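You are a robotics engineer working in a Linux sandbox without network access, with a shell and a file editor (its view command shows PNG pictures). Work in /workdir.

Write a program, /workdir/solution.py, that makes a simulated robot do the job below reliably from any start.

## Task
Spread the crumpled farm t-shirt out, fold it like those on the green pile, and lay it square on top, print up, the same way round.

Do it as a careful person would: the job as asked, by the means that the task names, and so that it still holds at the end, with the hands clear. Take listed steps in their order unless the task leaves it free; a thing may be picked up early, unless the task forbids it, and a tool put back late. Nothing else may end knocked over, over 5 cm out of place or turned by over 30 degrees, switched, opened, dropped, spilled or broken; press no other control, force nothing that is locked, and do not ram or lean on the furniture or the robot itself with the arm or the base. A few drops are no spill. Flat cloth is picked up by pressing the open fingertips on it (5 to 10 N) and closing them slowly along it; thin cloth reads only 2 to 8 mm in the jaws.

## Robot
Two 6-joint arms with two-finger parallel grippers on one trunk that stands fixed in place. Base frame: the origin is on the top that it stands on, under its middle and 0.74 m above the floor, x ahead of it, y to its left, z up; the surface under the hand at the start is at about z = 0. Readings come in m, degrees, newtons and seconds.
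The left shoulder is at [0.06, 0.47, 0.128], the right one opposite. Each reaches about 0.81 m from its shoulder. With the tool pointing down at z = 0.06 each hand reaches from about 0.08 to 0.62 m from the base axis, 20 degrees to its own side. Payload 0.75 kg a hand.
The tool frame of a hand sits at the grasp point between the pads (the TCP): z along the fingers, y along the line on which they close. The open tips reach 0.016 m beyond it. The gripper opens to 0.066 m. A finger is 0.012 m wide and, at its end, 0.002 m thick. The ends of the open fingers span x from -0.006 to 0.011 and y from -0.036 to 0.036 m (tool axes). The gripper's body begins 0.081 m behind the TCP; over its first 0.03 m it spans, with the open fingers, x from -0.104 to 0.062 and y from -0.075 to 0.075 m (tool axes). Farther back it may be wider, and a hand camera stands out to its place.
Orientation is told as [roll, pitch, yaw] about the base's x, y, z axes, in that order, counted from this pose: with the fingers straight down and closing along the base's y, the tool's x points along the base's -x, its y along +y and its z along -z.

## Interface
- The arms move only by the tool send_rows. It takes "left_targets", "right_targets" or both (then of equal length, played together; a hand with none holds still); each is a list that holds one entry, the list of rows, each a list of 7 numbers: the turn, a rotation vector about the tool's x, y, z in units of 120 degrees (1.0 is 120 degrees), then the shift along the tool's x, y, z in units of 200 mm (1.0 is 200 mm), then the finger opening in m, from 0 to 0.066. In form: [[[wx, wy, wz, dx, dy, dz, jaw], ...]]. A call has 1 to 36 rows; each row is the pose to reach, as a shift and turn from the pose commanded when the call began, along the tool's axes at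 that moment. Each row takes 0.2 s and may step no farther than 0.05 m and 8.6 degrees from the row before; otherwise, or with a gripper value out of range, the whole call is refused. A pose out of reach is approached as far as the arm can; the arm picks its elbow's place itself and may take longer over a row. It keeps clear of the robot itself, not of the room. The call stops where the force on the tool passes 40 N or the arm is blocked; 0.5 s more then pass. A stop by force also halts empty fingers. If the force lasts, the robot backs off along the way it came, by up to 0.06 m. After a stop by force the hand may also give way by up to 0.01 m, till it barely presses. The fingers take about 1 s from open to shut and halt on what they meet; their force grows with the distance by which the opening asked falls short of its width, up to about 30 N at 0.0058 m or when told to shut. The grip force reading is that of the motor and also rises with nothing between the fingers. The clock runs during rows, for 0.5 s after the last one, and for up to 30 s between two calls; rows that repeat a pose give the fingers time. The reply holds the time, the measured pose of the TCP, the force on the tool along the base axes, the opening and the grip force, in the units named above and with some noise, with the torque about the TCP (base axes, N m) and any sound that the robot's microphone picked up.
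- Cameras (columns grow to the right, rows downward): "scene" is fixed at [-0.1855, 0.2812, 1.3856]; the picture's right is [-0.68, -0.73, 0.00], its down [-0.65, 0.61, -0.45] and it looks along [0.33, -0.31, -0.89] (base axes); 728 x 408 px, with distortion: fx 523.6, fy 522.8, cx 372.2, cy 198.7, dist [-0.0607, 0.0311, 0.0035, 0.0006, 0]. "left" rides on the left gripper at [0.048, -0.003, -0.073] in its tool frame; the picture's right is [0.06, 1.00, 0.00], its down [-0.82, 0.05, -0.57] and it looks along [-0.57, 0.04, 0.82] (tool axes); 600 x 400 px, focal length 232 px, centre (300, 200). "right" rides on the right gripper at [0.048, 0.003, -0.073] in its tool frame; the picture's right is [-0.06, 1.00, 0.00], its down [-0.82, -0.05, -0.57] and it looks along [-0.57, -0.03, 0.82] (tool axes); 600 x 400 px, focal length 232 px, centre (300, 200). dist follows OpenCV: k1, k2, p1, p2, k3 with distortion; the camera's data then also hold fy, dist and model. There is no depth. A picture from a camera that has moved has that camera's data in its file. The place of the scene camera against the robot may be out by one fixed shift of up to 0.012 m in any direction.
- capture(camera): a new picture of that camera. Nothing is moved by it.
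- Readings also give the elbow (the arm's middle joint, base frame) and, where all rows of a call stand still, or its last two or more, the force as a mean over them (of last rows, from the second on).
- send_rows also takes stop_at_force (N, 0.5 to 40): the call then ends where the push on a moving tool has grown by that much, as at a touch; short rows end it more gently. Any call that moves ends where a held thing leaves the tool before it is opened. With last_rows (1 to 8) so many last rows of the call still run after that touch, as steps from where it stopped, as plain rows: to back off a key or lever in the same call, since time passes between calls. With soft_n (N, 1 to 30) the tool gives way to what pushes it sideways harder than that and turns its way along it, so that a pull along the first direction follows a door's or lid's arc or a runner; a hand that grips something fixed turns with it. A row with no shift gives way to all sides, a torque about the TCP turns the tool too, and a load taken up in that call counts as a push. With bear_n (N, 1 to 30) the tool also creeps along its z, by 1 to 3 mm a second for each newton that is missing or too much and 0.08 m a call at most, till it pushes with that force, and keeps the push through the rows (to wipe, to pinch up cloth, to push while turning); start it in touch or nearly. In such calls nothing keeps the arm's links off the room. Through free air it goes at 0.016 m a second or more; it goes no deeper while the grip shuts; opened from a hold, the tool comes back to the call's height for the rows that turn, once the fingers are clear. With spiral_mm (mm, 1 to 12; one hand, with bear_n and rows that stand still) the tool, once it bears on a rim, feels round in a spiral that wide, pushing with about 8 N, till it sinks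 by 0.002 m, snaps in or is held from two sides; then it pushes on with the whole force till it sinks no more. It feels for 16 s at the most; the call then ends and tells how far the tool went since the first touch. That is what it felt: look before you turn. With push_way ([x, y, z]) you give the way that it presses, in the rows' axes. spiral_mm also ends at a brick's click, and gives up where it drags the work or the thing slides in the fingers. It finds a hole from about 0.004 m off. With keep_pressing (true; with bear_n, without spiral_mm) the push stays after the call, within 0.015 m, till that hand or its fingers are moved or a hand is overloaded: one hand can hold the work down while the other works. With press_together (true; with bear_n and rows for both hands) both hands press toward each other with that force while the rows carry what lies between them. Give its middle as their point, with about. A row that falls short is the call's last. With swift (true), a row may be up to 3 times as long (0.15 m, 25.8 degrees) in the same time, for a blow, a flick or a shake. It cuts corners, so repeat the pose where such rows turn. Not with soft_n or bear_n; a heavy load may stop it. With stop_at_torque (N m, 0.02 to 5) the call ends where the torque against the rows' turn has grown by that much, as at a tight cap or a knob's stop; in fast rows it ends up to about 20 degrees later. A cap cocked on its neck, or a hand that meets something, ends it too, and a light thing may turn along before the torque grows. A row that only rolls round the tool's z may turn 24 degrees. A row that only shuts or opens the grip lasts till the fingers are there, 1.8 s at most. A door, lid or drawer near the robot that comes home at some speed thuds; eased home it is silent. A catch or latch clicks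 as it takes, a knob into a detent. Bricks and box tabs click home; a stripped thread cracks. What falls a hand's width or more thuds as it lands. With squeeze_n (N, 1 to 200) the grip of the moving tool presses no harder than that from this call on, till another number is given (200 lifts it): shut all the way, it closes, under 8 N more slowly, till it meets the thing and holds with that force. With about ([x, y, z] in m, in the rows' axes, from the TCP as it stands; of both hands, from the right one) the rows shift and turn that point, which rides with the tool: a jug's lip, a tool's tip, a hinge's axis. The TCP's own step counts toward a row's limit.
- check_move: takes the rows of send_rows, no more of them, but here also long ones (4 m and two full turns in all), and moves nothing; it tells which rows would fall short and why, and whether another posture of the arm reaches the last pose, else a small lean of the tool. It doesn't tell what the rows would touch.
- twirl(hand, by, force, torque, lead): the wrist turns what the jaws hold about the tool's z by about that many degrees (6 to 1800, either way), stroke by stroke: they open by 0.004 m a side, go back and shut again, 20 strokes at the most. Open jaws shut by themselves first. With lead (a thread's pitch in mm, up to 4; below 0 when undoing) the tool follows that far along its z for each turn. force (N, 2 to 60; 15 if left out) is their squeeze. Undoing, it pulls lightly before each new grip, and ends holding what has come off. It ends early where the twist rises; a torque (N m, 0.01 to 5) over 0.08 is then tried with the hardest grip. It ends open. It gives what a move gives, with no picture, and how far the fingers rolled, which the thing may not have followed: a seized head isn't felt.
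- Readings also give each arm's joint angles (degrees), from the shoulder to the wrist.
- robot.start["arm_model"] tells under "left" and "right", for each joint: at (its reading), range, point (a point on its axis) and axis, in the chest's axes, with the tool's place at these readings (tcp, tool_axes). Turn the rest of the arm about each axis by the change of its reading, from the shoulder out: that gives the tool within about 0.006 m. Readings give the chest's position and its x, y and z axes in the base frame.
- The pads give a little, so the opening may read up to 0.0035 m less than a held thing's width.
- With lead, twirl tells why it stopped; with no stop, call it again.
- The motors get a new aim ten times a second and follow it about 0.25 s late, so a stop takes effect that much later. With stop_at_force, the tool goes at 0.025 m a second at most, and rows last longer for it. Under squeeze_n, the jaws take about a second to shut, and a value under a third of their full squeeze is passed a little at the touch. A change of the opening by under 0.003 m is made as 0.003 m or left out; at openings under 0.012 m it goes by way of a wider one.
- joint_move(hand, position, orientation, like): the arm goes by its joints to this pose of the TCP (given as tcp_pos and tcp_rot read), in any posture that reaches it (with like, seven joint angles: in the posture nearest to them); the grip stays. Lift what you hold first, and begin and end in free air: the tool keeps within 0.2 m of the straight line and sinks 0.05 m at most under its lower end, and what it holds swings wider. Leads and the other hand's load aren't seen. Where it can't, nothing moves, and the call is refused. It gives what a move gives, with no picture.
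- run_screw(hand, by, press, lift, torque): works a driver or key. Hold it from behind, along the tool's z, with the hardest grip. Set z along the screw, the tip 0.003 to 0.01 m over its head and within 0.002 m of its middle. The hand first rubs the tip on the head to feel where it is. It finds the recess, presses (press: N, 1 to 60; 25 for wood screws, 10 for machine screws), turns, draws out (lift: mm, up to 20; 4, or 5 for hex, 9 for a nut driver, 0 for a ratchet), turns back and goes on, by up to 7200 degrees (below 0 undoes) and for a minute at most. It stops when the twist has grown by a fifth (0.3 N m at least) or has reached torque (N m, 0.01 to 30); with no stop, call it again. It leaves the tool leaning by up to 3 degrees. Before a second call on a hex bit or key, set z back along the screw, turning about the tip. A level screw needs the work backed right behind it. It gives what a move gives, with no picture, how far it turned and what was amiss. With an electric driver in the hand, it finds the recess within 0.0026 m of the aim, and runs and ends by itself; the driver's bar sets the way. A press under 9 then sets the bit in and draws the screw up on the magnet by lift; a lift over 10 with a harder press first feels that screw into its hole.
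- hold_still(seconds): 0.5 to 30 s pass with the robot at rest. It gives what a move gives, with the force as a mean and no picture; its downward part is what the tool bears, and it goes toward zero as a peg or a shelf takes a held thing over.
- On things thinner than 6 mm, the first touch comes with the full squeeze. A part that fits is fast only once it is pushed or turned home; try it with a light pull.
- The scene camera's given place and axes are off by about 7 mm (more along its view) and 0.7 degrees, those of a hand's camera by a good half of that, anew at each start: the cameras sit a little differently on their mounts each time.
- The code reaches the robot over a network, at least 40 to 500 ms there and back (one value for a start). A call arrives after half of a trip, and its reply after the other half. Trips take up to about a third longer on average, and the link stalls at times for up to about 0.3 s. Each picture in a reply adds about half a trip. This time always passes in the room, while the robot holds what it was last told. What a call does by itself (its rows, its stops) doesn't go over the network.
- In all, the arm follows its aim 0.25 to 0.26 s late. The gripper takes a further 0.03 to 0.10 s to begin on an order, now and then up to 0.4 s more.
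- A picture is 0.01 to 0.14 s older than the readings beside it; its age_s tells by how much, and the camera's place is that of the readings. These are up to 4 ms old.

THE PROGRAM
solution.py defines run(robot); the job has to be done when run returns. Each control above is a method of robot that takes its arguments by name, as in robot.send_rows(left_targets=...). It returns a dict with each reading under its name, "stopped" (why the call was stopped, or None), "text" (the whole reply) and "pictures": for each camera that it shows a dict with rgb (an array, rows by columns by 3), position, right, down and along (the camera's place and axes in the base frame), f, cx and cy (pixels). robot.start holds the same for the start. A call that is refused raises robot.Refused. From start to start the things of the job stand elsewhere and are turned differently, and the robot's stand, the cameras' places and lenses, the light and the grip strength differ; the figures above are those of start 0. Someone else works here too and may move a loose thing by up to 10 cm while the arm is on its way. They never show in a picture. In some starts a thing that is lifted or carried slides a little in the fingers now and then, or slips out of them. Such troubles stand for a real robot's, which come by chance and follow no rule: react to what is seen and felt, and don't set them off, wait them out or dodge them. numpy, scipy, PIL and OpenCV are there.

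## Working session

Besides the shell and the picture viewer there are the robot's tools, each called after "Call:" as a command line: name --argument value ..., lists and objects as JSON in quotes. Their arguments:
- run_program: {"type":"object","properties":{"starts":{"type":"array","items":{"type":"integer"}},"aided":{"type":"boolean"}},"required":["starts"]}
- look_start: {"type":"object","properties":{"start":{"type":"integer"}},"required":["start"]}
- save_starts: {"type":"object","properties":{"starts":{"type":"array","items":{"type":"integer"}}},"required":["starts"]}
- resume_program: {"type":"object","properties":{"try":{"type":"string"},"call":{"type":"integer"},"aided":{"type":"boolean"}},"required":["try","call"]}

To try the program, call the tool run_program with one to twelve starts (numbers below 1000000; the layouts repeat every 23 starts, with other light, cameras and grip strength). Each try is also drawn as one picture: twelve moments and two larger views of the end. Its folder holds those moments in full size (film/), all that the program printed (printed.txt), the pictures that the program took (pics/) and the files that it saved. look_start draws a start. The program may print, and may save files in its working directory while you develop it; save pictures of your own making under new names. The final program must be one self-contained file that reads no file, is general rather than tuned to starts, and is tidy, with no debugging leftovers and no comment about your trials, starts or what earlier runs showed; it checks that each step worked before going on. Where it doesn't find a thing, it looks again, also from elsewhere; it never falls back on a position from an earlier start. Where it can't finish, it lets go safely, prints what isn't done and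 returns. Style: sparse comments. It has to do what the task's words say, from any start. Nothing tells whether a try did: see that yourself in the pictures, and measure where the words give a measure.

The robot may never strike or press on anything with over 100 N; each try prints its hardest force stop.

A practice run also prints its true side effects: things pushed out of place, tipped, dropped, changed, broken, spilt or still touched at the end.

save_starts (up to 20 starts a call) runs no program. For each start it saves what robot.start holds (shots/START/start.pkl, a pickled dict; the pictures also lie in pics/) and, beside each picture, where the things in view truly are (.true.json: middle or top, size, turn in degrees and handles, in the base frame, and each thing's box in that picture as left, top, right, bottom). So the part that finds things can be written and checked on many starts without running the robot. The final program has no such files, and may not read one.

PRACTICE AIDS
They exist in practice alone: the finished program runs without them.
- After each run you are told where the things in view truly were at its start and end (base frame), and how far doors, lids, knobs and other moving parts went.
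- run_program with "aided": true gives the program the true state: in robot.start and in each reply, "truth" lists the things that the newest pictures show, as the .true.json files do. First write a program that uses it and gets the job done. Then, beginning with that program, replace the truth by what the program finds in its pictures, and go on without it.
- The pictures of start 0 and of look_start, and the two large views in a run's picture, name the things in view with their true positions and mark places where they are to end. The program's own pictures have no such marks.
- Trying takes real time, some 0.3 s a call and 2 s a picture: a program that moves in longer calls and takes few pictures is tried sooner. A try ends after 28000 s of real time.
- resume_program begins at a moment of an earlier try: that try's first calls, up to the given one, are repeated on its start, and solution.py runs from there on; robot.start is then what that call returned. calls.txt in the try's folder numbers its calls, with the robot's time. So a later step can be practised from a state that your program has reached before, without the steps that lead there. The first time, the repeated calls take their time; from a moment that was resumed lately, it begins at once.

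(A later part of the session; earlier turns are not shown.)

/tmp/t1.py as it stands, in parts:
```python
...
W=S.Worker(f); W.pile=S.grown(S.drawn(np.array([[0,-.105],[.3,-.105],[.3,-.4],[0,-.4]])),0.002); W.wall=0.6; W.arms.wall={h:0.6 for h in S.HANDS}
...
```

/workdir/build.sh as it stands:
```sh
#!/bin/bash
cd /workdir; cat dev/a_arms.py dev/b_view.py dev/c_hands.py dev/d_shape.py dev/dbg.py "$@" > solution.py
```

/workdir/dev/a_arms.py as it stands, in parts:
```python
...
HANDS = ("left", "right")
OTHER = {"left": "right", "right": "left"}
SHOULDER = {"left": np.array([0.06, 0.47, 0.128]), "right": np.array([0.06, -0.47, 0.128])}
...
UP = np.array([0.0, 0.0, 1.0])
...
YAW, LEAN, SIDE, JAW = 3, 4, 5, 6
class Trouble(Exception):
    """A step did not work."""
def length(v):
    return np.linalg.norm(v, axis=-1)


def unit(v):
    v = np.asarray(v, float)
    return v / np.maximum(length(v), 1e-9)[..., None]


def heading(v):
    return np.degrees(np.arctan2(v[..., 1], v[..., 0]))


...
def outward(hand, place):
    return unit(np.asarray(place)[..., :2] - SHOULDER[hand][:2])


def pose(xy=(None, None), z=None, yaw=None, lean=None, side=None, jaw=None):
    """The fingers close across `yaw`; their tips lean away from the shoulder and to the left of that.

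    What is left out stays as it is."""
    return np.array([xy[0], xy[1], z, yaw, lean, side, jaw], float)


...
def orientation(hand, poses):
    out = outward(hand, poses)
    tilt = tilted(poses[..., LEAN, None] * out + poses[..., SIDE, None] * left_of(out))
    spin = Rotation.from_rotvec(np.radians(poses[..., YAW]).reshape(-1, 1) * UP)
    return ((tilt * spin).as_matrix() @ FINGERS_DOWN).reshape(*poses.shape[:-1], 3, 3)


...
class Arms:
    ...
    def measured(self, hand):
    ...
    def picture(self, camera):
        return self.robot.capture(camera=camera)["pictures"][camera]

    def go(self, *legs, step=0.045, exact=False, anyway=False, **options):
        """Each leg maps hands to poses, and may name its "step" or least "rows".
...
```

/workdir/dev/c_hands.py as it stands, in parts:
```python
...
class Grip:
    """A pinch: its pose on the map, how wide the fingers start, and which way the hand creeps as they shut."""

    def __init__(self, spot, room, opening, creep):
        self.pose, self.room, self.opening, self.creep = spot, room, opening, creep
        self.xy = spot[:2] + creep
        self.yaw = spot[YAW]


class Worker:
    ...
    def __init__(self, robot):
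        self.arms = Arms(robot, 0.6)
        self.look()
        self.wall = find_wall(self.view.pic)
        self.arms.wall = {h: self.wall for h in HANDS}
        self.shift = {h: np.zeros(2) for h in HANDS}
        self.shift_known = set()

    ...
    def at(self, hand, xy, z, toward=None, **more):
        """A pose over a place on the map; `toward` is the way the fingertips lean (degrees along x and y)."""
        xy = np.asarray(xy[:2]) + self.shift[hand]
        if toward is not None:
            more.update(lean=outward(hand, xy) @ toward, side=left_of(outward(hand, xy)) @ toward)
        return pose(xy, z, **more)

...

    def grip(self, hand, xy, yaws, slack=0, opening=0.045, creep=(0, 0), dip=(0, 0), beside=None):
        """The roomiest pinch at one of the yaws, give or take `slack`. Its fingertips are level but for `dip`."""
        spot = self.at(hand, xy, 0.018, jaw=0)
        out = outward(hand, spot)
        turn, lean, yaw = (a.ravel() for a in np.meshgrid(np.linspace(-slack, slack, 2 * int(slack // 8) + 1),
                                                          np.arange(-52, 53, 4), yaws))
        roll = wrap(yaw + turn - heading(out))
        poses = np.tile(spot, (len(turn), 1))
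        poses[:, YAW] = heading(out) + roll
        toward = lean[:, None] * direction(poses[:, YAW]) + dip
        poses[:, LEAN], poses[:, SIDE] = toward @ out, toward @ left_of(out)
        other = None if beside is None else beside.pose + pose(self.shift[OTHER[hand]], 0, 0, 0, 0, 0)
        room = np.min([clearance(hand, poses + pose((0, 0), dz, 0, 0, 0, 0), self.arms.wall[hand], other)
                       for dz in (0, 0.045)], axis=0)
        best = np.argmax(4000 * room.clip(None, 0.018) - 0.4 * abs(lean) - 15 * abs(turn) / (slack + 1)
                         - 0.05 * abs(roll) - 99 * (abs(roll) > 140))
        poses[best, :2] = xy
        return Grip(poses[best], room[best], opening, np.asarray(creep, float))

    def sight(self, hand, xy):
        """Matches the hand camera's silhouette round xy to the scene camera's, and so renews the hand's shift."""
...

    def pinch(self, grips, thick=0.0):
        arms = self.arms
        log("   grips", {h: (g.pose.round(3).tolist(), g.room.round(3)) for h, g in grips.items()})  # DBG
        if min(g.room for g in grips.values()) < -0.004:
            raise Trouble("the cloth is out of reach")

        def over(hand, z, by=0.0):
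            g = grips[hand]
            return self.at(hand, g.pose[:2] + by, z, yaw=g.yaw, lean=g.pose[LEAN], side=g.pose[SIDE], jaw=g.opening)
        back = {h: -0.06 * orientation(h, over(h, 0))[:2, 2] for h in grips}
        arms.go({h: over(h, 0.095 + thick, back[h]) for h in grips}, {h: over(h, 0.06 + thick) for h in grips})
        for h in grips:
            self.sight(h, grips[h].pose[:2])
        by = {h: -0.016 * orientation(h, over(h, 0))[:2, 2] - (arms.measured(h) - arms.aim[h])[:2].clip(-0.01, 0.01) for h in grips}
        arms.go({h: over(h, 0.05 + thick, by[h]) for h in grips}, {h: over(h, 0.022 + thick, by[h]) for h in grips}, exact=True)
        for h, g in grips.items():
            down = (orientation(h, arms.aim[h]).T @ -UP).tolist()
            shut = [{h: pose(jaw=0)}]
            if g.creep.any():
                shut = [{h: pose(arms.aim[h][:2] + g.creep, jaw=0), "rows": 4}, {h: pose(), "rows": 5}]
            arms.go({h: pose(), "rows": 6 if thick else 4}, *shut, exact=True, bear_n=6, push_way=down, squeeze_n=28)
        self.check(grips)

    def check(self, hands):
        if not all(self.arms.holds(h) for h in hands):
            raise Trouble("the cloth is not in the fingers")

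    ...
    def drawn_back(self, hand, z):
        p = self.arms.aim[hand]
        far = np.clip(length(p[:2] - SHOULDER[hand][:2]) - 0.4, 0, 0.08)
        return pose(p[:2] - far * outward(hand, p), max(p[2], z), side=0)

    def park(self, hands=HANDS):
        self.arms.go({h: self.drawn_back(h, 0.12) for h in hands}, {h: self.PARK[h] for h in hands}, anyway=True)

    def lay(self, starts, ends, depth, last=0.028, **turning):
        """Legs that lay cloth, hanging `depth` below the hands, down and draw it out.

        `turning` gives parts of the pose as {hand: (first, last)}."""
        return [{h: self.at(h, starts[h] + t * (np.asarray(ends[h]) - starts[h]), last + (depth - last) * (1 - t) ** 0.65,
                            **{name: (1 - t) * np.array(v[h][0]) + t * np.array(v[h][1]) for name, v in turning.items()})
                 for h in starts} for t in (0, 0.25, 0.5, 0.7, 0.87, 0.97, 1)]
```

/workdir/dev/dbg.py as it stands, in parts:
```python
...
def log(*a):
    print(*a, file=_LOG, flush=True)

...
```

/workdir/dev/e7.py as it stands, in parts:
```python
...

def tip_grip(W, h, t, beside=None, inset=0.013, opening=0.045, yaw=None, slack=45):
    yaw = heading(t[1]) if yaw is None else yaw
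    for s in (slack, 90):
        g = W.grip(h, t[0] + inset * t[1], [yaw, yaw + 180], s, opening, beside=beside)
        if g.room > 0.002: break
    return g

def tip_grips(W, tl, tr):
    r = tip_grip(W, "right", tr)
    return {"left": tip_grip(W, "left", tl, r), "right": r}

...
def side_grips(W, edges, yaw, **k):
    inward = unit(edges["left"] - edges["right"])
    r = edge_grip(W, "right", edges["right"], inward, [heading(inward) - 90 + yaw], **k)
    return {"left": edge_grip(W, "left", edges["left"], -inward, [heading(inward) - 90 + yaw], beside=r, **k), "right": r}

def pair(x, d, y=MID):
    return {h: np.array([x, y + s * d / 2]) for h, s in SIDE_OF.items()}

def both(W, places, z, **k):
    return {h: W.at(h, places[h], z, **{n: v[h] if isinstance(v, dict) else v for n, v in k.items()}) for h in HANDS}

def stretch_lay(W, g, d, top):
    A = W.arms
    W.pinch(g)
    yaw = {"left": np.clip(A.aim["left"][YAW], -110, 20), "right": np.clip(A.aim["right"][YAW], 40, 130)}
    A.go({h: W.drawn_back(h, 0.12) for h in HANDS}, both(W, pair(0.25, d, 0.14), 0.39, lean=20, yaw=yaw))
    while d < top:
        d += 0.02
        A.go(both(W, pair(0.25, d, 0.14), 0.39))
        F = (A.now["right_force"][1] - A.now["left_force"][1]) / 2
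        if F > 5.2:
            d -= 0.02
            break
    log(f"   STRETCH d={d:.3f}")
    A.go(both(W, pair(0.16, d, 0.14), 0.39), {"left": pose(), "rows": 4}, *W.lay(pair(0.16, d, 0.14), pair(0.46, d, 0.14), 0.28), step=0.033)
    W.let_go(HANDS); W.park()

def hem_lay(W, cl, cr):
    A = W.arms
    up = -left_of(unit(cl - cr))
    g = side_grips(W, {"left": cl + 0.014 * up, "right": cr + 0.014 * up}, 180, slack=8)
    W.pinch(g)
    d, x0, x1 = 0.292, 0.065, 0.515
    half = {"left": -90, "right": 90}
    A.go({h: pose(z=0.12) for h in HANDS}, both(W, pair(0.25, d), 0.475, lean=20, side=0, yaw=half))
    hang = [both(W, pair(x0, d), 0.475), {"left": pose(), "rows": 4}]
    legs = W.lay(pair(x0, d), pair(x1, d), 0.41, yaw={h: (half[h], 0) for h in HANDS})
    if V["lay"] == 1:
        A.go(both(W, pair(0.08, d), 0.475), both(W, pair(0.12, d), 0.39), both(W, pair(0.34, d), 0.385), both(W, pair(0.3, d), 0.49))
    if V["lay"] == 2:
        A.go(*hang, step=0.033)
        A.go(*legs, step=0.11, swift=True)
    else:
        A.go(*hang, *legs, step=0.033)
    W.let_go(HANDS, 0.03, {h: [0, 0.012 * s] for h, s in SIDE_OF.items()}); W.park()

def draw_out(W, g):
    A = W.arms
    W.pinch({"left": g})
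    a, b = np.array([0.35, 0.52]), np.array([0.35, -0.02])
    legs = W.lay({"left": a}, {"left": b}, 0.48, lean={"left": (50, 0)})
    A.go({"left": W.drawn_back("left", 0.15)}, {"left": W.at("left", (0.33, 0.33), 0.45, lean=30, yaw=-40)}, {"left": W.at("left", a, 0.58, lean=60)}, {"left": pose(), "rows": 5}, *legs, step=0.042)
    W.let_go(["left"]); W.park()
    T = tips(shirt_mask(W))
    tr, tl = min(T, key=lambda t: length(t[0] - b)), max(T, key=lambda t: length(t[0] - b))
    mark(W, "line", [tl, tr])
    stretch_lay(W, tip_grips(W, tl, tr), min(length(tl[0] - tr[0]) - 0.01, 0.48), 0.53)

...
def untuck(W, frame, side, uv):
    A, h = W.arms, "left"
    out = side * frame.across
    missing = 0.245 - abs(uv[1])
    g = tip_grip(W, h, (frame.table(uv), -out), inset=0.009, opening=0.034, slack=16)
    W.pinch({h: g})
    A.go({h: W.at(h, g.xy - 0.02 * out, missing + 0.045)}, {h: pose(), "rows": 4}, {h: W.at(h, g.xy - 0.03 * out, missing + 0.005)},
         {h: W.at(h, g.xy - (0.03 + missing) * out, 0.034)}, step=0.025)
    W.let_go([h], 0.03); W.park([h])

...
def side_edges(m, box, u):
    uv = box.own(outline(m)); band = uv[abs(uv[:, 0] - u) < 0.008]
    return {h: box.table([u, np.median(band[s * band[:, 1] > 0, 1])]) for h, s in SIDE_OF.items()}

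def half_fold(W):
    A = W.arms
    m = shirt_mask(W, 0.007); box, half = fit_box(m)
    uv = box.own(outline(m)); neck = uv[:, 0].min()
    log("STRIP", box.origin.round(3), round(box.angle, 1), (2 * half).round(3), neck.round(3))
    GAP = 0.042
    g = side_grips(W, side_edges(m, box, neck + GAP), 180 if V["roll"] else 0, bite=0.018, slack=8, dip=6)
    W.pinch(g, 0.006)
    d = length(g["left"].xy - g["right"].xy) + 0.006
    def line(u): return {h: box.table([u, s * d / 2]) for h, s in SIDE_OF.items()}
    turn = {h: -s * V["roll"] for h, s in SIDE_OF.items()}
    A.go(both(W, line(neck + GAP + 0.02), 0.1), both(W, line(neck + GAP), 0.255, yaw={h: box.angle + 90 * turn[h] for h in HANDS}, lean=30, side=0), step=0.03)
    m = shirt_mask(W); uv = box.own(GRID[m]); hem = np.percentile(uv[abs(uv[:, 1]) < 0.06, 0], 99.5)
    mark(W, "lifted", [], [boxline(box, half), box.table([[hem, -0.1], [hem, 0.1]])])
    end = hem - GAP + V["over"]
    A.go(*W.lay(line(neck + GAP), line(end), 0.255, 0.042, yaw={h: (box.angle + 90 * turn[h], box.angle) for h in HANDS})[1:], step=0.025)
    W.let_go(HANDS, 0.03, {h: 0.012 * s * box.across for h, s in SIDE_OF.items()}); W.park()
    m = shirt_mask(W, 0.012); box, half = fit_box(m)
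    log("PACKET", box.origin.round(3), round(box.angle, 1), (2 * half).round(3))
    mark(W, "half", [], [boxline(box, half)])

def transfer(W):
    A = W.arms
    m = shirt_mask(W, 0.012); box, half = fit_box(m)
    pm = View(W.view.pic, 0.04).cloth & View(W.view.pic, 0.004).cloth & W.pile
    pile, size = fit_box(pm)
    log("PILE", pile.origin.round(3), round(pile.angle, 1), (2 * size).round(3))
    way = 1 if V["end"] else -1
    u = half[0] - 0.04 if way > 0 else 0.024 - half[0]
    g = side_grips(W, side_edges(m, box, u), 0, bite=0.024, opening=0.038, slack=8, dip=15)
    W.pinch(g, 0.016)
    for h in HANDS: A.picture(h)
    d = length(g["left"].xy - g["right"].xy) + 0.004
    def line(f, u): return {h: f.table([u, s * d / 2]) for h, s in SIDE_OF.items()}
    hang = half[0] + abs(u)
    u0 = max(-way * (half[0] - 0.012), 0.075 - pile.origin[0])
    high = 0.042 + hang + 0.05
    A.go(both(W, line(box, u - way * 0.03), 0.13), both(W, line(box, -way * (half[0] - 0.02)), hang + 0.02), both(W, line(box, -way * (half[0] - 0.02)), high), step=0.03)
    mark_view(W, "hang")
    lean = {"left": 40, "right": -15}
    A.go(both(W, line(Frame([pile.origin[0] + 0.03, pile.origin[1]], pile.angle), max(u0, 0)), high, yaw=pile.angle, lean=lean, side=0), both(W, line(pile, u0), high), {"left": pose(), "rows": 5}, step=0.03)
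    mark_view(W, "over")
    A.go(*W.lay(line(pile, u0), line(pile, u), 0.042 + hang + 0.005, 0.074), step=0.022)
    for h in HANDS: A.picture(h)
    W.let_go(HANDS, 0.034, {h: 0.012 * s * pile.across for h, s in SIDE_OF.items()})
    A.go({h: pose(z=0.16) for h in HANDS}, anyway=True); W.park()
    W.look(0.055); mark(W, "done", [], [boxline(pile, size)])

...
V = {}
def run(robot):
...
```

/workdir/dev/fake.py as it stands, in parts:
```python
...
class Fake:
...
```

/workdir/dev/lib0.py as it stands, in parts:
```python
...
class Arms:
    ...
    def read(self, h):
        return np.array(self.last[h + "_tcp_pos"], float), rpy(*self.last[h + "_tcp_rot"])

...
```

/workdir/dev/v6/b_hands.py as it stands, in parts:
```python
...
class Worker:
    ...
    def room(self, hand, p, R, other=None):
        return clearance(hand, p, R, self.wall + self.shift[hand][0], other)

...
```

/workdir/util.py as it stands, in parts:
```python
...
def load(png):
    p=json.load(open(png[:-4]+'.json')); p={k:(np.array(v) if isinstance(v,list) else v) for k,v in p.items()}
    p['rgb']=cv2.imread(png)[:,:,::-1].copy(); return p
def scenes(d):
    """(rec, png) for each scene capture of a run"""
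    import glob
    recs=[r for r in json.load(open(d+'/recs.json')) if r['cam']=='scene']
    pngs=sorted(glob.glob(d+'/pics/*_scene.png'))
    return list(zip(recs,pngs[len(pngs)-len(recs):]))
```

```bash
cd /workdir && python3 - <<'E'
p='dev/c_hands.py'; s=open(p).read()
s=s.replace("def grip(self, hand, xy, yaws, slack=0, opening=0.045, creep=(0, 0), dip=(0, 0), beside=None):","def grip(self, hand, xy, yaws, slack=0, opening=0.045, creep=(0, 0), dip=(0, 0)):")
s=s.replace("        other = None if beside is None else beside.pose + pose(self.shift[OTHER[hand]], 0, 0, 0, 0, 0)\n","        other = self.arms.aim[OTHER[hand]]\n")
s=s.replace("return Grip(poses[best], room[best], opening, np.asarray(creep, float))","return Grip(hand, poses[best], room[best], opening, np.asarray(creep, float))")
s=s.replace("def __init__(self, spot, room, opening, creep):\n        self.pose,","def __init__(self, hand, spot, room, opening, creep):\n        self.hand, self.pose,").replace("self.creep = spot, room","self.creep = hand, spot, room")
a=s.index("    def pinch(self"); b=s.index("    def check(")
s=s[:a]+'''    def pinch(self, grip, thick=0.0):
        arms, h = self.arms, grip.hand
        log("   grip", h, grip.pose.round(3).tolist(), grip.room.round(3))  # DBG
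        if grip.room < -0.004:
            raise Trouble("the cloth is out of reach")

        def over(z, by=0.0):
            return {h: self.at(h, grip.pose[:2] + by, z + thick, yaw=grip.yaw, lean=grip.pose[LEAN], side=grip.pose[SIDE],
                               jaw=grip.opening)}
        fingers = orientation(h, over(0)[h])[:2, 2]
        arms.go(over(0.095, -0.06 * fingers), over(0.06))
        self.sight(h, grip.pose[:2])
        by = -0.016 * fingers - (arms.measured(h) - arms.aim[h])[:2].clip(-0.01, 0.01)
        arms.go(over(0.05, by), over(0.022, by), exact=True)
        shut = [{h: pose(jaw=0)}]
        if grip.creep.any():
            shut = [{h: pose(arms.aim[h][:2] + grip.creep, jaw=0), "rows": 4}, {h: pose(), "rows": 5}]
        down = (orientation(h, arms.aim[h]).T @ -UP).tolist()
        arms.go({h: pose(), "rows": 6 if thick else 4}, *shut, exact=True, bear_n=6, push_way=down, squeeze_n=28)
        self.check([h])
        return grip.xy

'''+s[b:]
s=s.replace("for name, v in turning.items()})","for name, v in turning.items()})").replace('''                            **{name: (1 - t) * np.array(v[h][0]) + t * np.array(v[h][1]) for name, v in turning.items()})''','''                            **{name: np.interp(t, *v[h]) for name, v in turning.items()})''').replace("as {hand: (first, last)}","as {hand: (shares of the way, values)}")
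open(p,'w').write(s)
p='dev/e7.py'; s=open(p).read()
a=s.index("def tip_grip("); b=s.index("def pair(")
s=s[:a]+'''def tip_grip(W, h, t, inset=0.013, opening=0.045, yaw=None, slack=45):
    yaw = heading(t[1]) if yaw is None else yaw
    for s in (slack, 90):
        g = W.grip(h, t[0] + inset * t[1], [yaw, yaw + 180], s, opening)
        if g.room > 0.002: break
    return g

def edge_grip(W, h, edge, inward, yaws, bite=0.017, opening=0.036, slack=0, dip=0):
    return W.grip(h, edge + (bite - opening / 2) * inward, yaws, slack, opening, opening / 2 * inward, dip * inward)

def pinch_sides(W, edges, yaw, thick=0.0, **k):
    A = W.arms
    inward = unit(edges["left"] - edges["right"])
    yaws = [heading(inward) - 90 + yaw]
    r = W.pinch(edge_grip(W, "right", edges["right"], inward, yaws, **k), thick)
    if length(edges["left"] - edges["right"]) < 0.25:
        p = A.aim["right"]
        A.go({"right": pose(p[:2] - 0.005 * inward, p[2] + 0.004, lean=max(p[LEAN], 28))})
    return length(W.pinch(edge_grip(W, "left", edges["left"], -inward, yaws, **k), thick) - r)

'''+s[b:]
s=s.replace('''def stretch_lay(W, g, d, top):
    A = W.arms
    W.pinch(g)''','''def stretch_lay(W, tl, tr, d, top):
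    A = W.arms
    W.pinch(tip_grip(W, "right", tr)); W.pinch(tip_grip(W, "left", tl))''')
s=s.replace('''    g = side_grips(W, {"left": cl + 0.014 * up, "right": cr + 0.014 * up}, 180, slack=8)
    W.pinch(g)''','''    pinch_sides(W, {"left": cl + 0.014 * up, "right": cr + 0.014 * up}, 180, slack=8)''')
s=s.replace("yaw={h: (half[h], 0) for h in HANDS}","yaw={h: ([0.87, 1], [half[h], 0.1 * half[h]]) for h in HANDS}")
s=s.replace('W.pinch({"left": g})','W.pinch(g)').replace("W.pinch({h: g})","W.pinch(g)").replace('lean={"left": (50, 0)}','lean={"left": ([0, 1], [50, 0])}')
s=s.replace("stretch_lay(W, tip_grips(W, tl, tr),","stretch_lay(W, tl, tr,")
s=s.replace('''    g = side_grips(W, side_edges(m, box, neck + GAP), 180 if V["roll"] else 0, bite=0.018, slack=8, dip=6)
    W.pinch(g, 0.006)
    d = length(g["left"].xy - g["right"].xy) + 0.006''','''    d = pinch_sides(W, side_edges(m, box, neck + GAP), 180 if V["roll"] else 0, 0.006, bite=0.018, slack=8, dip=4) + 0.006''')
s=s.replace("yaw={h: (box.angle + 90 * turn[h], box.angle) for h in HANDS}","yaw={h: ([0.3, 1], [box.angle + 90 * turn[h], box.angle]) for h in HANDS}")
s=s.replace('''    g = side_grips(W, side_edges(m, box, u), 0, bite=0.024, opening=0.038, slack=8, dip=15)
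    W.pinch(g, 0.016)
    for h in HANDS: A.picture(h)
    d = length(g["left"].xy - g["right"].xy) + 0.004''','''    d = pinch_sides(W, side_edges(m, box, u), 0, 0.016, bite=0.024, opening=0.038, slack=8, dip=14) + 0.004
    for h in HANDS: A.picture(h)''')
s=s.replace("A.go(both(W, line(neck + GAP + 0.02), 0.1), both","A.go(both(W, line(neck + GAP + 0.02), 0.1, lean=28), both").replace("A.go(both(W, line(box, u - way * 0.03), 0.13), both","A.go(both(W, line(box, u - way * 0.03), 0.13, lean=28), both")
open(p,'w').write(s)
E
./build.sh dev/e7.py; python3 /tmp/t1.py; grep -E "tight|trouble" /tmp/t/log.txt;  grep -E "grip" /tmp/t/log.txt | tail -8
```

```text
[1, 10, 23, 32, 45, 56, 57, 65, 68, 76, 84, 92] [1, 10, 23, 35, 46, 47, 57, 65, 73, 83] [1, 10, 25, 38, 49, 58, 72, 81, 94, 103, 116, 125, 139, 148, 161, 170]
== hem
[array([0.18979247, 0.26377654]), array([ 0.24222057, -0.03725615])]
t 39.6 rows 17 tight (-0.006, 'right', 7, [0.42, -0.15, 0.14, 8.13, 35.27, 10.79, 0.0])
   cpu 1.4
== hem
[array([0.18979247, 0.26377654]), array([ 0.24222057, -0.03725615])]
t 83.8 rows 17 tight (-0.006, 'right', 7, [0.42, -0.15, 0.14, 8.13, 35.27, 10.79, 0.0])
   cpu 1.7
== hem
[array([0.18979247, 0.26377654]), array([ 0.24222057, -0.03725615])]
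t 120.6 rows 17 tight (-0.006, 'right', 7, [0.42, -0.15, 0.14, 8.13, 35.27, 10.79, 0.0])
   cpu 1.1
== sleeves
   cpu 0.7
== sides
   cpu 2.4
== sides
t 387.2 rows 4 tight (-0.007, 'left', 3, [0.52, 0.18, 0.08, 90.0, 12.0, 6.0, 0.0])
   cpu 2.7
== half
   cpu 0.7
== half
   cpu 0.9
== transfer
t 518.0 rows 4 tight (0.001, 'right', 3, [0.07, -0.31, 0.12, 0.0, -19.0, 0.0, 0.0])
   cpu 1.4
== transfer
   cpu 1.1
   grip right [0.134, 0.053, 0.018, 3.02, 3.926, 0.767, 0.0] 0.061
   grip left [0.125, 0.217, 0.018, 3.02, 3.921, -0.792, 0.0] 0.048
   grip right [0.134, 0.053, 0.018, 183.02, 1.624, 12.544, 0.0] 0.023
   grip left [0.125, 0.217, 0.018, -176.98, 3.921, -0.792, 0.0] 0.05
   grip right [0.224, 0.062, 0.018, 0.0, 13.365, 4.17, 0.0] 0.07
   grip left [0.224, 0.238, 0.018, 0.0, 11.386, -8.147, 0.0] 0.04
   grip right [0.38, 0.062, 0.018, -0.0, 16.121, 0.334, 0.0] 0.019
   grip left [0.38, 0.238, 0.018, 0.0, 8.124, -11.402, 0.0] 0.065
```

```bash
cd /workdir && python3 - <<'E'
p='dev/c_hands.py'; s=open(p).read()
s=s.replace('''        far = np.clip(length(p[:2] - SHOULDER[hand][:2]) - 0.4, 0, 0.08)
        return pose(p[:2] - far * outward(hand, p), max(p[2], z), side=0)''','''        return pose((min(p[0], self.arms.wall[hand] - 0.22), p[1]), max(p[2], z), side=0)''')
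s=s.replace("self.drawn_back(h, 0.12) for h in hands}, {h: self.PARK","self.drawn_back(h, 0.11) for h in hands}, {h: self.PARK")
open(p,'w').write(s)
E
./build.sh dev/e7.py; python3 /tmp/t1.py; grep -E "tight|trouble" /tmp/t/log.txt; cat > /tmp/t5.py <<'E'
import sys,glob; sys.path.insert(0,'/workdir/dev'); sys.path.insert(0,'/workdir')
from fake import *
import util,time
P={r['n']:util.load(p) for r,p in util.scenes('/workdir/runs/009_start10')}
f=Fake(10); f.pics=[P[k] for k in (1,1,10,32,45,56,56,56,56,65,76,84,92,92,92,92,92,92,92)]
S.run(f); print(f.r['clock'])
E
python3 /tmp/t5.py; grep -vE "^#|sight|grip" /tmp/t/log.txt
```

```text
[1, 10, 23, 32, 45, 56, 57, 65, 68, 76, 84, 92] [1, 10, 23, 35, 46, 47, 57, 65, 73, 83] [1, 10, 25, 38, 49, 58, 72, 81, 94, 103, 116, 125, 139, 148, 161, 170]
== hem
[array([0.18979247, 0.26377654]), array([ 0.24222057, -0.03725615])]
   cpu 1.3
== hem
[array([0.18979247, 0.26377654]), array([ 0.24222057, -0.03725615])]
   cpu 1.4
== hem
[array([0.18979247, 0.26377654]), array([ 0.24222057, -0.03725615])]
   cpu 1.0
== sleeves
   cpu 0.8
== sides
   cpu 2.4
== sides
t 385.0 rows 4 tight (-0.007, 'left', 3, [0.52, 0.18, 0.08, 90.0, 12.0, 6.0, 0.0])
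   cpu 2.6
== half
   cpu 0.5
== half
   cpu 0.8
== transfer
t 516.4 rows 4 tight (0.001, 'right', 3, [0.07, -0.31, 0.12, 0.0, -19.0, 0.0, 0.0])
   cpu 1.3
== transfer
   cpu 1.0
t 251.0 rows 3 tight (0.003, 'left', 2, [0.12, 0.21, 0.52, 2.9, 28.0, -0.74, 0.0])
t 280.2 rows 3 tight (0.003, 'left', 2, [0.12, 0.21, 0.52, 2.9, 28.0, -0.73, 0.0])
284.6
variant 8 {'lay': 2, 'corner': 0, 'roll': 1, 'end': 1, 'over': 0.008}
state 0.16 127 0.0 None 0
   STRETCH d=0.545
   parts [100, 107]
state 0.51 153 0.86 [ True False  True  True] 0
err [0.038 0.08  0.007 0.05 ] False
   STRETCH d=0.470
   parts [80, 128]
state 0.6 208 0.95 [ True  True  True  True] 0
err [0.017 0.003 0.023 0.008] True
   parts [43, 164]
state 0.92 183 0.95 [ True  True  True  True] 0
sleeve 1 [0.353 0.2  ]
sleeve -1 [ 0.328 -0.241]
FLAT 0.92
   side 1 sleeve [0.353 0.2  ]
   side 1 hem [0.01  0.112]
   side 1 rest [0.04  0.102]
   side 1 rest [0.04  0.102]
   side -1 sleeve [ 0.27  -0.183]
   side -1 hem [ 0.038 -0.16 ]
   side -1 rest [ 0.15  -0.099]
   side -1 rest [ 0.15  -0.099]
STRIP [0.32  0.131] 3.0 [0.413 0.183] -0.214
PACKET [0.319 0.131] 2.9 [0.411 0.182]
PILE [ 0.145 -0.236] 0.9 [0.213 0.175]
   tight right -0.018 [ 0.068 -0.308  0.463  0.923 13.    12.     0.   ]
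trouble the right arm has no room
PILE [ 0.145 -0.236] 0.9 [0.213 0.175]
   tight right -0.018 [ 0.068 -0.308  0.463  0.923 13.    12.     0.   ]
trouble the right arm has no room
```

```bash
cd /workdir && ls dev && wc -l dev/*.py solution.py
```

```text
a_arms.py
a_base.py
b_hands.py
b_view.py
c_hands.py
d_shape.py
dbg.py
e2.py
e3.py
e4.py
e5.py
e6.py
e7.py
fake.py
lib0.py
old
v6
   220 dev/a_arms.py
   280 dev/a_base.py
   135 dev/b_hands.py
    96 dev/b_view.py
   167 dev/c_hands.py
   115 dev/d_shape.py
    51 dev/dbg.py
    47 dev/e2.py
    64 dev/e3.py
    87 dev/e4.py
    88 dev/e5.py
   158 dev/e6.py
   269 dev/e7.py
    39 dev/fake.py
    87 dev/lib0.py
   918 solution.py
  2821 total
```

```bash
cd /workdir && cat dev/a_arms.py dev/b_view.py
```

```text
"""Spread a crumpled t-shirt, fold it like those on the pile and lay it on top."""
import cv2
import numpy as np
from scipy import ndimage, optimize
from scipy.spatial import cKDTree
from scipy.spatial.transform import Rotation

HANDS = ("left", "right")
OTHER = {"left": "right", "right": "left"}
SHOULDER = {"left": np.array([0.06, 0.47, 0.128]), "right": np.array([0.06, -0.47, 0.128])}
UPPER_ARM, FOREARM, HAND_LENGTH = 0.3057, 0.3, 0.2
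SIDE_WALL = -0.585
FINGERS_DOWN = np.diag([-1.0, 1.0, -1.0])
UP = np.array([0.0, 0.0, 1.0])
# The gripper as balls: x, y, z in the tool frame, radius.
GRIPPER = np.array([
    [0, 0.022, 0.005, 0.011], [0, -0.022, 0.005, 0.011], [0, 0.03, -0.045, 0.025], [0, -0.03, -0.045, 0.025],
    [0, 0.05, -0.1, 0.033], [0, -0.05, -0.1, 0.033], [-0.1, 0, -0.118, 0.04], [-0.05, 0, -0.125, 0.03],
    [0.048, 0, -0.088, 0.02], [0, 0, -0.15, 0.042], [0, 0, -0.2, 0.042]])
RADII = np.r_[GRIPPER[:, 3], [0.035] * 5, 0.065]
YAW, LEAN, SIDE, JAW = 3, 4, 5, 6


class Trouble(Exception):
    """A step did not work."""


def length(v):
    return np.linalg.norm(v, axis=-1)


def unit(v):
    v = np.asarray(v, float)
    return v / np.maximum(length(v), 1e-9)[..., None]


def heading(v):
    return np.degrees(np.arctan2(v[..., 1], v[..., 0]))


def direction(degrees):
    return np.stack([np.cos(np.radians(degrees)), np.sin(np.radians(degrees))], -1)


def left_of(v):
    return np.stack([-v[..., 1], v[..., 0]], -1)


def wrap(degrees, period=360.0):
    return (degrees + period / 2) % period - period / 2


def outward(hand, place):
    return unit(np.asarray(place)[..., :2] - SHOULDER[hand][:2])


def pose(xy=(None, None), z=None, yaw=None, lean=None, side=None, jaw=None):
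    """The fingers close across `yaw`; their tips lean away from the shoulder and to the left of that.

    What is left out stays as it is."""
    return np.array([xy[0], xy[1], z, yaw, lean, side, jaw], float)


def tilted(toward):
    t = np.radians(toward).reshape(-1, 2)
    return Rotation.from_rotvec(np.stack([t[:, 1], -t[:, 0], np.zeros(len(t))], -1))


def orientation(hand, poses):
    out = outward(hand, poses)
    tilt = tilted(poses[..., LEAN, None] * out + poses[..., SIDE, None] * left_of(out))
    spin = Rotation.from_rotvec(np.radians(poses[..., YAW]).reshape(-1, 1) * UP)
    return ((tilt * spin).as_matrix() @ FINGERS_DOWN).reshape(*poses.shape[:-1], 3, 3)


def arm_shape(hand, poses):
    """Centres of the balls that cover gripper and forearm, and the room left in the joints (m, roughly)."""
    p, R = poses[..., :3], orientation(hand, poses)
    wrist = p - HAND_LENGTH * R[..., 2]
    d = wrist - SHOULDER[hand]
    span, radius, plane = length(d), length(d[..., :2]), unit(d[..., :2])
    rise = np.arctan2(d[..., 2], radius)
    rise += np.arccos(((span ** 2 + UPPER_ARM ** 2 - FOREARM ** 2) / (2 * span * UPPER_ARM)).clip(-1, 1))
    elbow = SHOULDER[hand] + UPPER_ARM * np.concatenate([np.cos(rise)[..., None] * plane, np.sin(rise)[..., None]], -1)
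    fingers, arm = R[..., 2], wrist - elbow
    bend = np.degrees(np.arctan2(arm[..., 2], (arm[..., :2] * plane).sum(-1))
                      - np.arctan2((fingers[..., :2] * plane).sum(-1), -fingers[..., 2])) + 90
    askew = np.degrees(np.arcsin(abs((left_of(plane) * fingers[..., :2]).sum(-1))))
    ahead = (d[..., :2] * outward(hand, p)).sum(-1)
    room = np.min([0.6 - span, span - 0.14, ahead - 0.07, (125 - bend) * 0.003, (bend - askew - 10) * 0.003], axis=0)
    gripper = p[..., None, :] + np.einsum("...ij,kj->...ki", R, GRIPPER[:, :3])
    forearm = wrist[..., None, :] + np.linspace(0, 1, 7)[1:, None] * (elbow - wrist)[..., None, :]
    return np.concatenate([gripper, forearm], -2), room


def clearance(hand, poses, wall, other=None):
    """Least gap to joint limits, walls, shelf, table, pole, the arms' feet and the other arm (its poses)."""
    c, room = arm_shape(hand, poses)
    shelf = np.maximum([wall - 0.105, -0.55, 0.3] - c, c - [wall, 0.2, 0.46]).clip(0)
    pole = np.hypot(c[..., 0] + 0.15 * c[..., 2], c[..., 1]) - np.where(c[..., 2] < 0.1, 0.05, 0.03)
    gaps = [wall - c[..., 0], c[..., 1] - SIDE_WALL, length(shelf), pole,
            np.where(np.arange(len(RADII)) < 4, 1, c[..., 2])]
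    for s in SHOULDER.values():
        gaps.append(np.hypot((length(c[..., :2] - s[:2]) - 0.085).clip(0), (c[..., 2] - 0.16).clip(0)))
    if other is not None:
        c2 = arm_shape(OTHER[hand], other)[0]
        squares = (c * c).sum(-1)[..., None] + (c2 * c2).sum(-1)[..., None, :] - 2 * c @ c2.swapaxes(-1, -2)
        gaps.append((np.sqrt(squares.clip(0)) - RADII).min(-1))
    return np.minimum(room, (np.min(gaps, axis=0) - RADII).min(-1))


class Arms:
    """Moves both hands along paths given in the base frame."""

    def __init__(self, robot, wall):
        self.robot = robot
        self.now = robot.start
        self.wall = {h: wall for h in HANDS}
        self.aim = {h: self.measured(h) for h in HANDS}

    def measured(self, hand):
        p = np.array(self.now[hand + "_tcp_pos"], float)
        turn = Rotation.from_euler("xyz", self.now[hand + "_tcp_rot"], degrees=True)
        tips, out = turn.apply(-UP), outward(hand, p)
        toward = np.degrees(np.arccos(np.clip(-tips[2], -1, 1))) * unit(tips[:2])
        yaw = heading((tilted(toward).inv() * turn).apply([1.0, 0, 0])[0])
        return pose(p, p[2], heading(out) + wrap(yaw - heading(out)), toward @ out, toward @ left_of(out),
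                    self.width(hand) if self.width(hand) > 0.02 else 0.0)

    def width(self, hand):
        return self.now[hand + "_grip_width"]

    def holds(self, hand):
        return 0.0004 < self.width(hand) < 0.025

    def picture(self, camera):
        return self.robot.capture(camera=camera)["pictures"][camera]

    def go(self, *legs, step=0.045, exact=False, anyway=False, **options):
        """Each leg maps hands to poses, and may name its "step" or least "rows".

        Unless `exact`, the hands lean more or less than asked where they need the room."""
        hands = [h for h in HANDS if any(h in leg for leg in legs)]
        path, ends = {h: self.aim[h][None] for h in HANDS}, [0]
        for leg in legs:
            goal = {h: np.where(np.isnan(leg.get(h, pose())), path[h][-1], leg.get(h, pose())) for h in HANDS}
            n = max(int(max(length((goal[h] - path[h][-1])[:3]) / 0.02,
                            abs(goal[h] - path[h][-1])[YAW:JAW].max() / 6)) + 1 for h in hands)
            path = {h: np.vstack([path[h], np.linspace(path[h][-1], goal[h], n + 1)[1:]]) for h in HANDS}
            ends.append(ends[-1] + n)
        if not exact:
            for h in hands:
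                path[h] = self._with_room(h, path[h], path[OTHER[h]])
            for h in hands:
                room = clearance(h, path[h], self.wall[h], path[OTHER[h]])
                if room.min() < min(-0.009, room[0] - 0.004) and not anyway:
                    log("   tight", h, room.min().round(3), path[h][room.argmin()].round(3))  # DBG
                    raise Trouble(f"the {h} arm has no room")
        rows = [self._timed({h: path[h][a:b + 1] for h in hands}, leg.get("step", step), leg.get("rows", 1), 22 if options.get("swift") else 8)
                for leg, a, b in zip(legs, ends, ends[1:])]
        rows = {h: np.vstack([r[h] for r in rows]) for h in hands}
        total = len(rows[hands[0]])
        for part in np.array_split(np.arange(total), -(-total // 36)):
            self._send({h: rows[h][part] for h in hands}, options)

    def _with_room(self, hand, path, other):
        if clearance(hand, path[1:], self.wall[hand], other[1:]).min() > 0.015:
            return path
        more = np.array([(lean, side) for lean in range(-72, 73, 4) for side in range(-30, 31, 6)], float)
        choices = np.repeat(path[:, None], len(more), axis=1)
        choices[..., LEAN:JAW] += more
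        lack = (0.018 - clearance(hand, choices, self.wall[hand], other[:, None])).clip(0)
        cost = 0.002 * length(more) ** 2 + 4e5 * lack ** 2
        change = 0.04 * length(more[:, None] - more) ** 2
        best, came_from = np.where(more.any(1), np.inf, 0), []
        for row in cost[1:]:
            total = best + change
            came_from.append(total.argmin(1))
            best = total.min(1) + row
        picks = [best.argmin()]
        for links in came_from[::-1]:
            picks.append(links[picks[-1]])
        return choices[np.arange(len(path)), picks[::-1]]

    @staticmethod
    def _timed(path, step, least, turn):
        def efforts(poses):
            each = []
            for h, p in poses.items():
                turns = Rotation.from_matrix(orientation(h, p))
                each += [length(np.diff(p[:, :3], axis=0)) / step, np.degrees((turns[:-1].inv() * turns[1:]).magnitude()) / turn]
            return np.max(each, axis=0) + 1e-6
        total = np.r_[0, np.cumsum(efforts(path))]
        n = max(least, int(total[-1] * 0.97) + 1)
        while True:
            at = np.linspace(0, total[-1], n + 1)
            rows = {h: np.stack([np.interp(at, total, column) for column in p.T], -1) for h, p in path.items()}
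            if efforts(rows).max() < 1.06:
                return {h: r[1:] for h, r in rows.items()}
            n += 1

    def _send(self, rows, options):
        targets = {}
        for h, poses in rows.items():
            R0 = orientation(h, self.aim[h])
            turns = Rotation.from_matrix(R0.T @ orientation(h, poses)).as_rotvec() / np.radians(120)
            shifts = (poses[:, :3] - self.aim[h][:3]) @ R0 / 0.2
            targets[h + "_targets"] = [np.hstack([turns, shifts, poses[:, JAW:].clip(0, 0.066)]).tolist()]
        self.now = self.robot.send_rows(**targets, **options)
        trouble = self.now["stopped"]
        for h, poses in rows.items():
            self.aim[h] = poses[-1].copy()
            if "bear_n" in options:
                self.aim[h][2] = self.measured(h)[2]
            elif length((self.measured(h) - self.aim[h])[:3]) > 0.04:
                trouble = trouble or f"the {h} hand fell short"
        if trouble:
            for h in rows:
                self.aim[h][:JAW] = self.measured(h)[:JAW]
            raise Trouble(str(trouble))


# The table seen from above: row 0 is farthest ahead, column 0 farthest left.
CELL = 0.002
FAR, LEFT = 0.7, 0.68
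MAP_SHAPE = (400, 640)


def to_cell(xy):
    xy = np.asarray(xy, float)
    return np.stack([(LEFT - xy[..., 1]) / CELL, (FAR - xy[..., 0]) / CELL], -1)


def to_table(cell):
    cell = np.asarray(cell, float)
    return np.stack([FAR - cell[..., 1] * CELL, LEFT - cell[..., 0] * CELL], -1)


GRID = to_table(np.stack(np.meshgrid(np.arange(MAP_SHAPE[1]), np.arange(MAP_SHAPE[0])), -1))


def project(pic, points):
    d = np.asarray(points, float) - pic["position"]
    depth = np.maximum(d @ pic["along"], 1e-4)
    x, y = d @ pic["right"] / depth, d @ pic["down"] / depth
    if "dist" in pic:
        k1, k2, p1, p2, k3 = pic["dist"]
        r = np.minimum(x * x + y * y, 2.0)
        g = 1 + r * (k1 + r * (k2 + r * k3))
        x, y = x * g + 2 * p1 * x * y + p2 * (r + 2 * x * x), y * g + p1 * (r + 2 * y * y) + 2 * p2 * x * y
    return np.stack([pic["f"] * x + pic["cx"], pic.get("fy", pic["f"]) * y + pic["cy"]], -1)


def from_above(pic, z=0.004):
    """The picture as a map of the plane at height z, and where the map is covered by it."""
    uv = project(pic, np.dstack([GRID, np.full(MAP_SHAPE, z)])).clip(-9, 9999).astype(np.float32)
    rows, columns = pic["rgb"].shape[:2]
    seen = (uv >= 1).all(-1) & (uv[..., 0] < columns - 2) & (uv[..., 1] < rows - 2)
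    return cv2.remap(pic["rgb"].astype(np.float32), uv[..., 0], uv[..., 1], cv2.INTER_LINEAR), seen


def disc(radius):
    n = 2 * int(round(radius / CELL)) + 1
    return cv2.getStructuringElement(cv2.MORPH_ELLIPSE, (n, n))


def grown(mask, radius):
    return (cv2.dilate if radius > 0 else cv2.erode)(mask.astype(np.uint8), disc(abs(radius))) > 0


def outline(mask, spacing=0.002):
    """The longest contour, evenly sampled, anticlockwise seen from above."""
    big = cv2.resize(cv2.GaussianBlur(mask.astype(np.float32), (0, 0), 0.8), None, fx=2, fy=2) > 0.45
    ring = max(cv2.findContours(big.astype(np.uint8), cv2.RETR_EXTERNAL, cv2.CHAIN_APPROX_NONE)[0], key=len)
    ring = ndimage.gaussian_filter1d(to_table(ring[:, 0] / 2 - 0.25), 1.5, axis=0, mode="wrap")
    return resampled(ring, spacing)


def resampled(ring, spacing):
    if np.sum(ring[:, 0] * np.roll(ring[:, 1], -1) - ring[:, 1] * np.roll(ring[:, 0], -1)) < 0:
        ring = ring[::-1]
    ring = np.vstack([ring, ring[:1]])
    s = np.r_[0, np.cumsum(np.linalg.norm(np.diff(ring, axis=0), axis=1))]
    even = np.arange(0, s[-1] - spacing / 2, spacing)
    return np.stack([np.interp(even, s, ring[:, k]) for k in range(2)], -1)


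class View:
    """One picture mapped onto the table, with the cloth in it."""

    def __init__(self, pic, z=0.004, table=None):
        self.pic, self.z = pic, z
        rgb, self.seen = from_above(pic, z)
        if table is None:
            table = (GRID[..., 0] > -0.04) & (GRID[..., 0] < 0.62) & (abs(GRID[..., 1] - 0.03) < 0.58)
        self.seen &= table
        glare = rgb[..., 0] > 240
        bare = self.seen & ~glare & (rgb[..., 0] > 0.95 * rgb[..., 1]) & (rgb.sum(-1) > 200)
        tint = np.array([1.17, 1.0, 0.78])
        if bare.sum() > 300:
            tint = np.median(rgb[bare] / rgb[bare][:, 1:2].clip(1), axis=0)
        bare |= self.seen & glare
        self.rgb = rgb / tint / (np.median(rgb[bare][:, 1]) if bare.any() else 180.0)
        r, g, b = np.moveaxis(cv2.GaussianBlur(self.rgb.astype(np.float32), (0, 0), 0.6), -1, 0)
        self.greenness = np.where(glare, 0, (g - r) / (g + r + 0.1))
        self.green = self.seen & (self.greenness > 0.1)
        self.orange = self.seen & ((r - g) / (g + r + 0.1) > 0.13) & (r > 0.45)
        self.orange &= grown(self.green, 0.012)
        self.dark = ~self.green & ~self.orange & (g < 0.36)
        cloth = grown(grown(self.green | self.orange, 0.002), -0.002)
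        self.cloth = ndimage.binary_fill_holes(cloth)

    def pieces(self, least=0.004):
        labels, n = ndimage.label(grown(grown(self.cloth, -0.002), 0.002))
        areas = ndimage.sum(labels > 0, labels, range(1, n + 1)) * CELL ** 2
        return [labels == i + 1 for i in np.argsort(-areas) if areas[i] > least]
```

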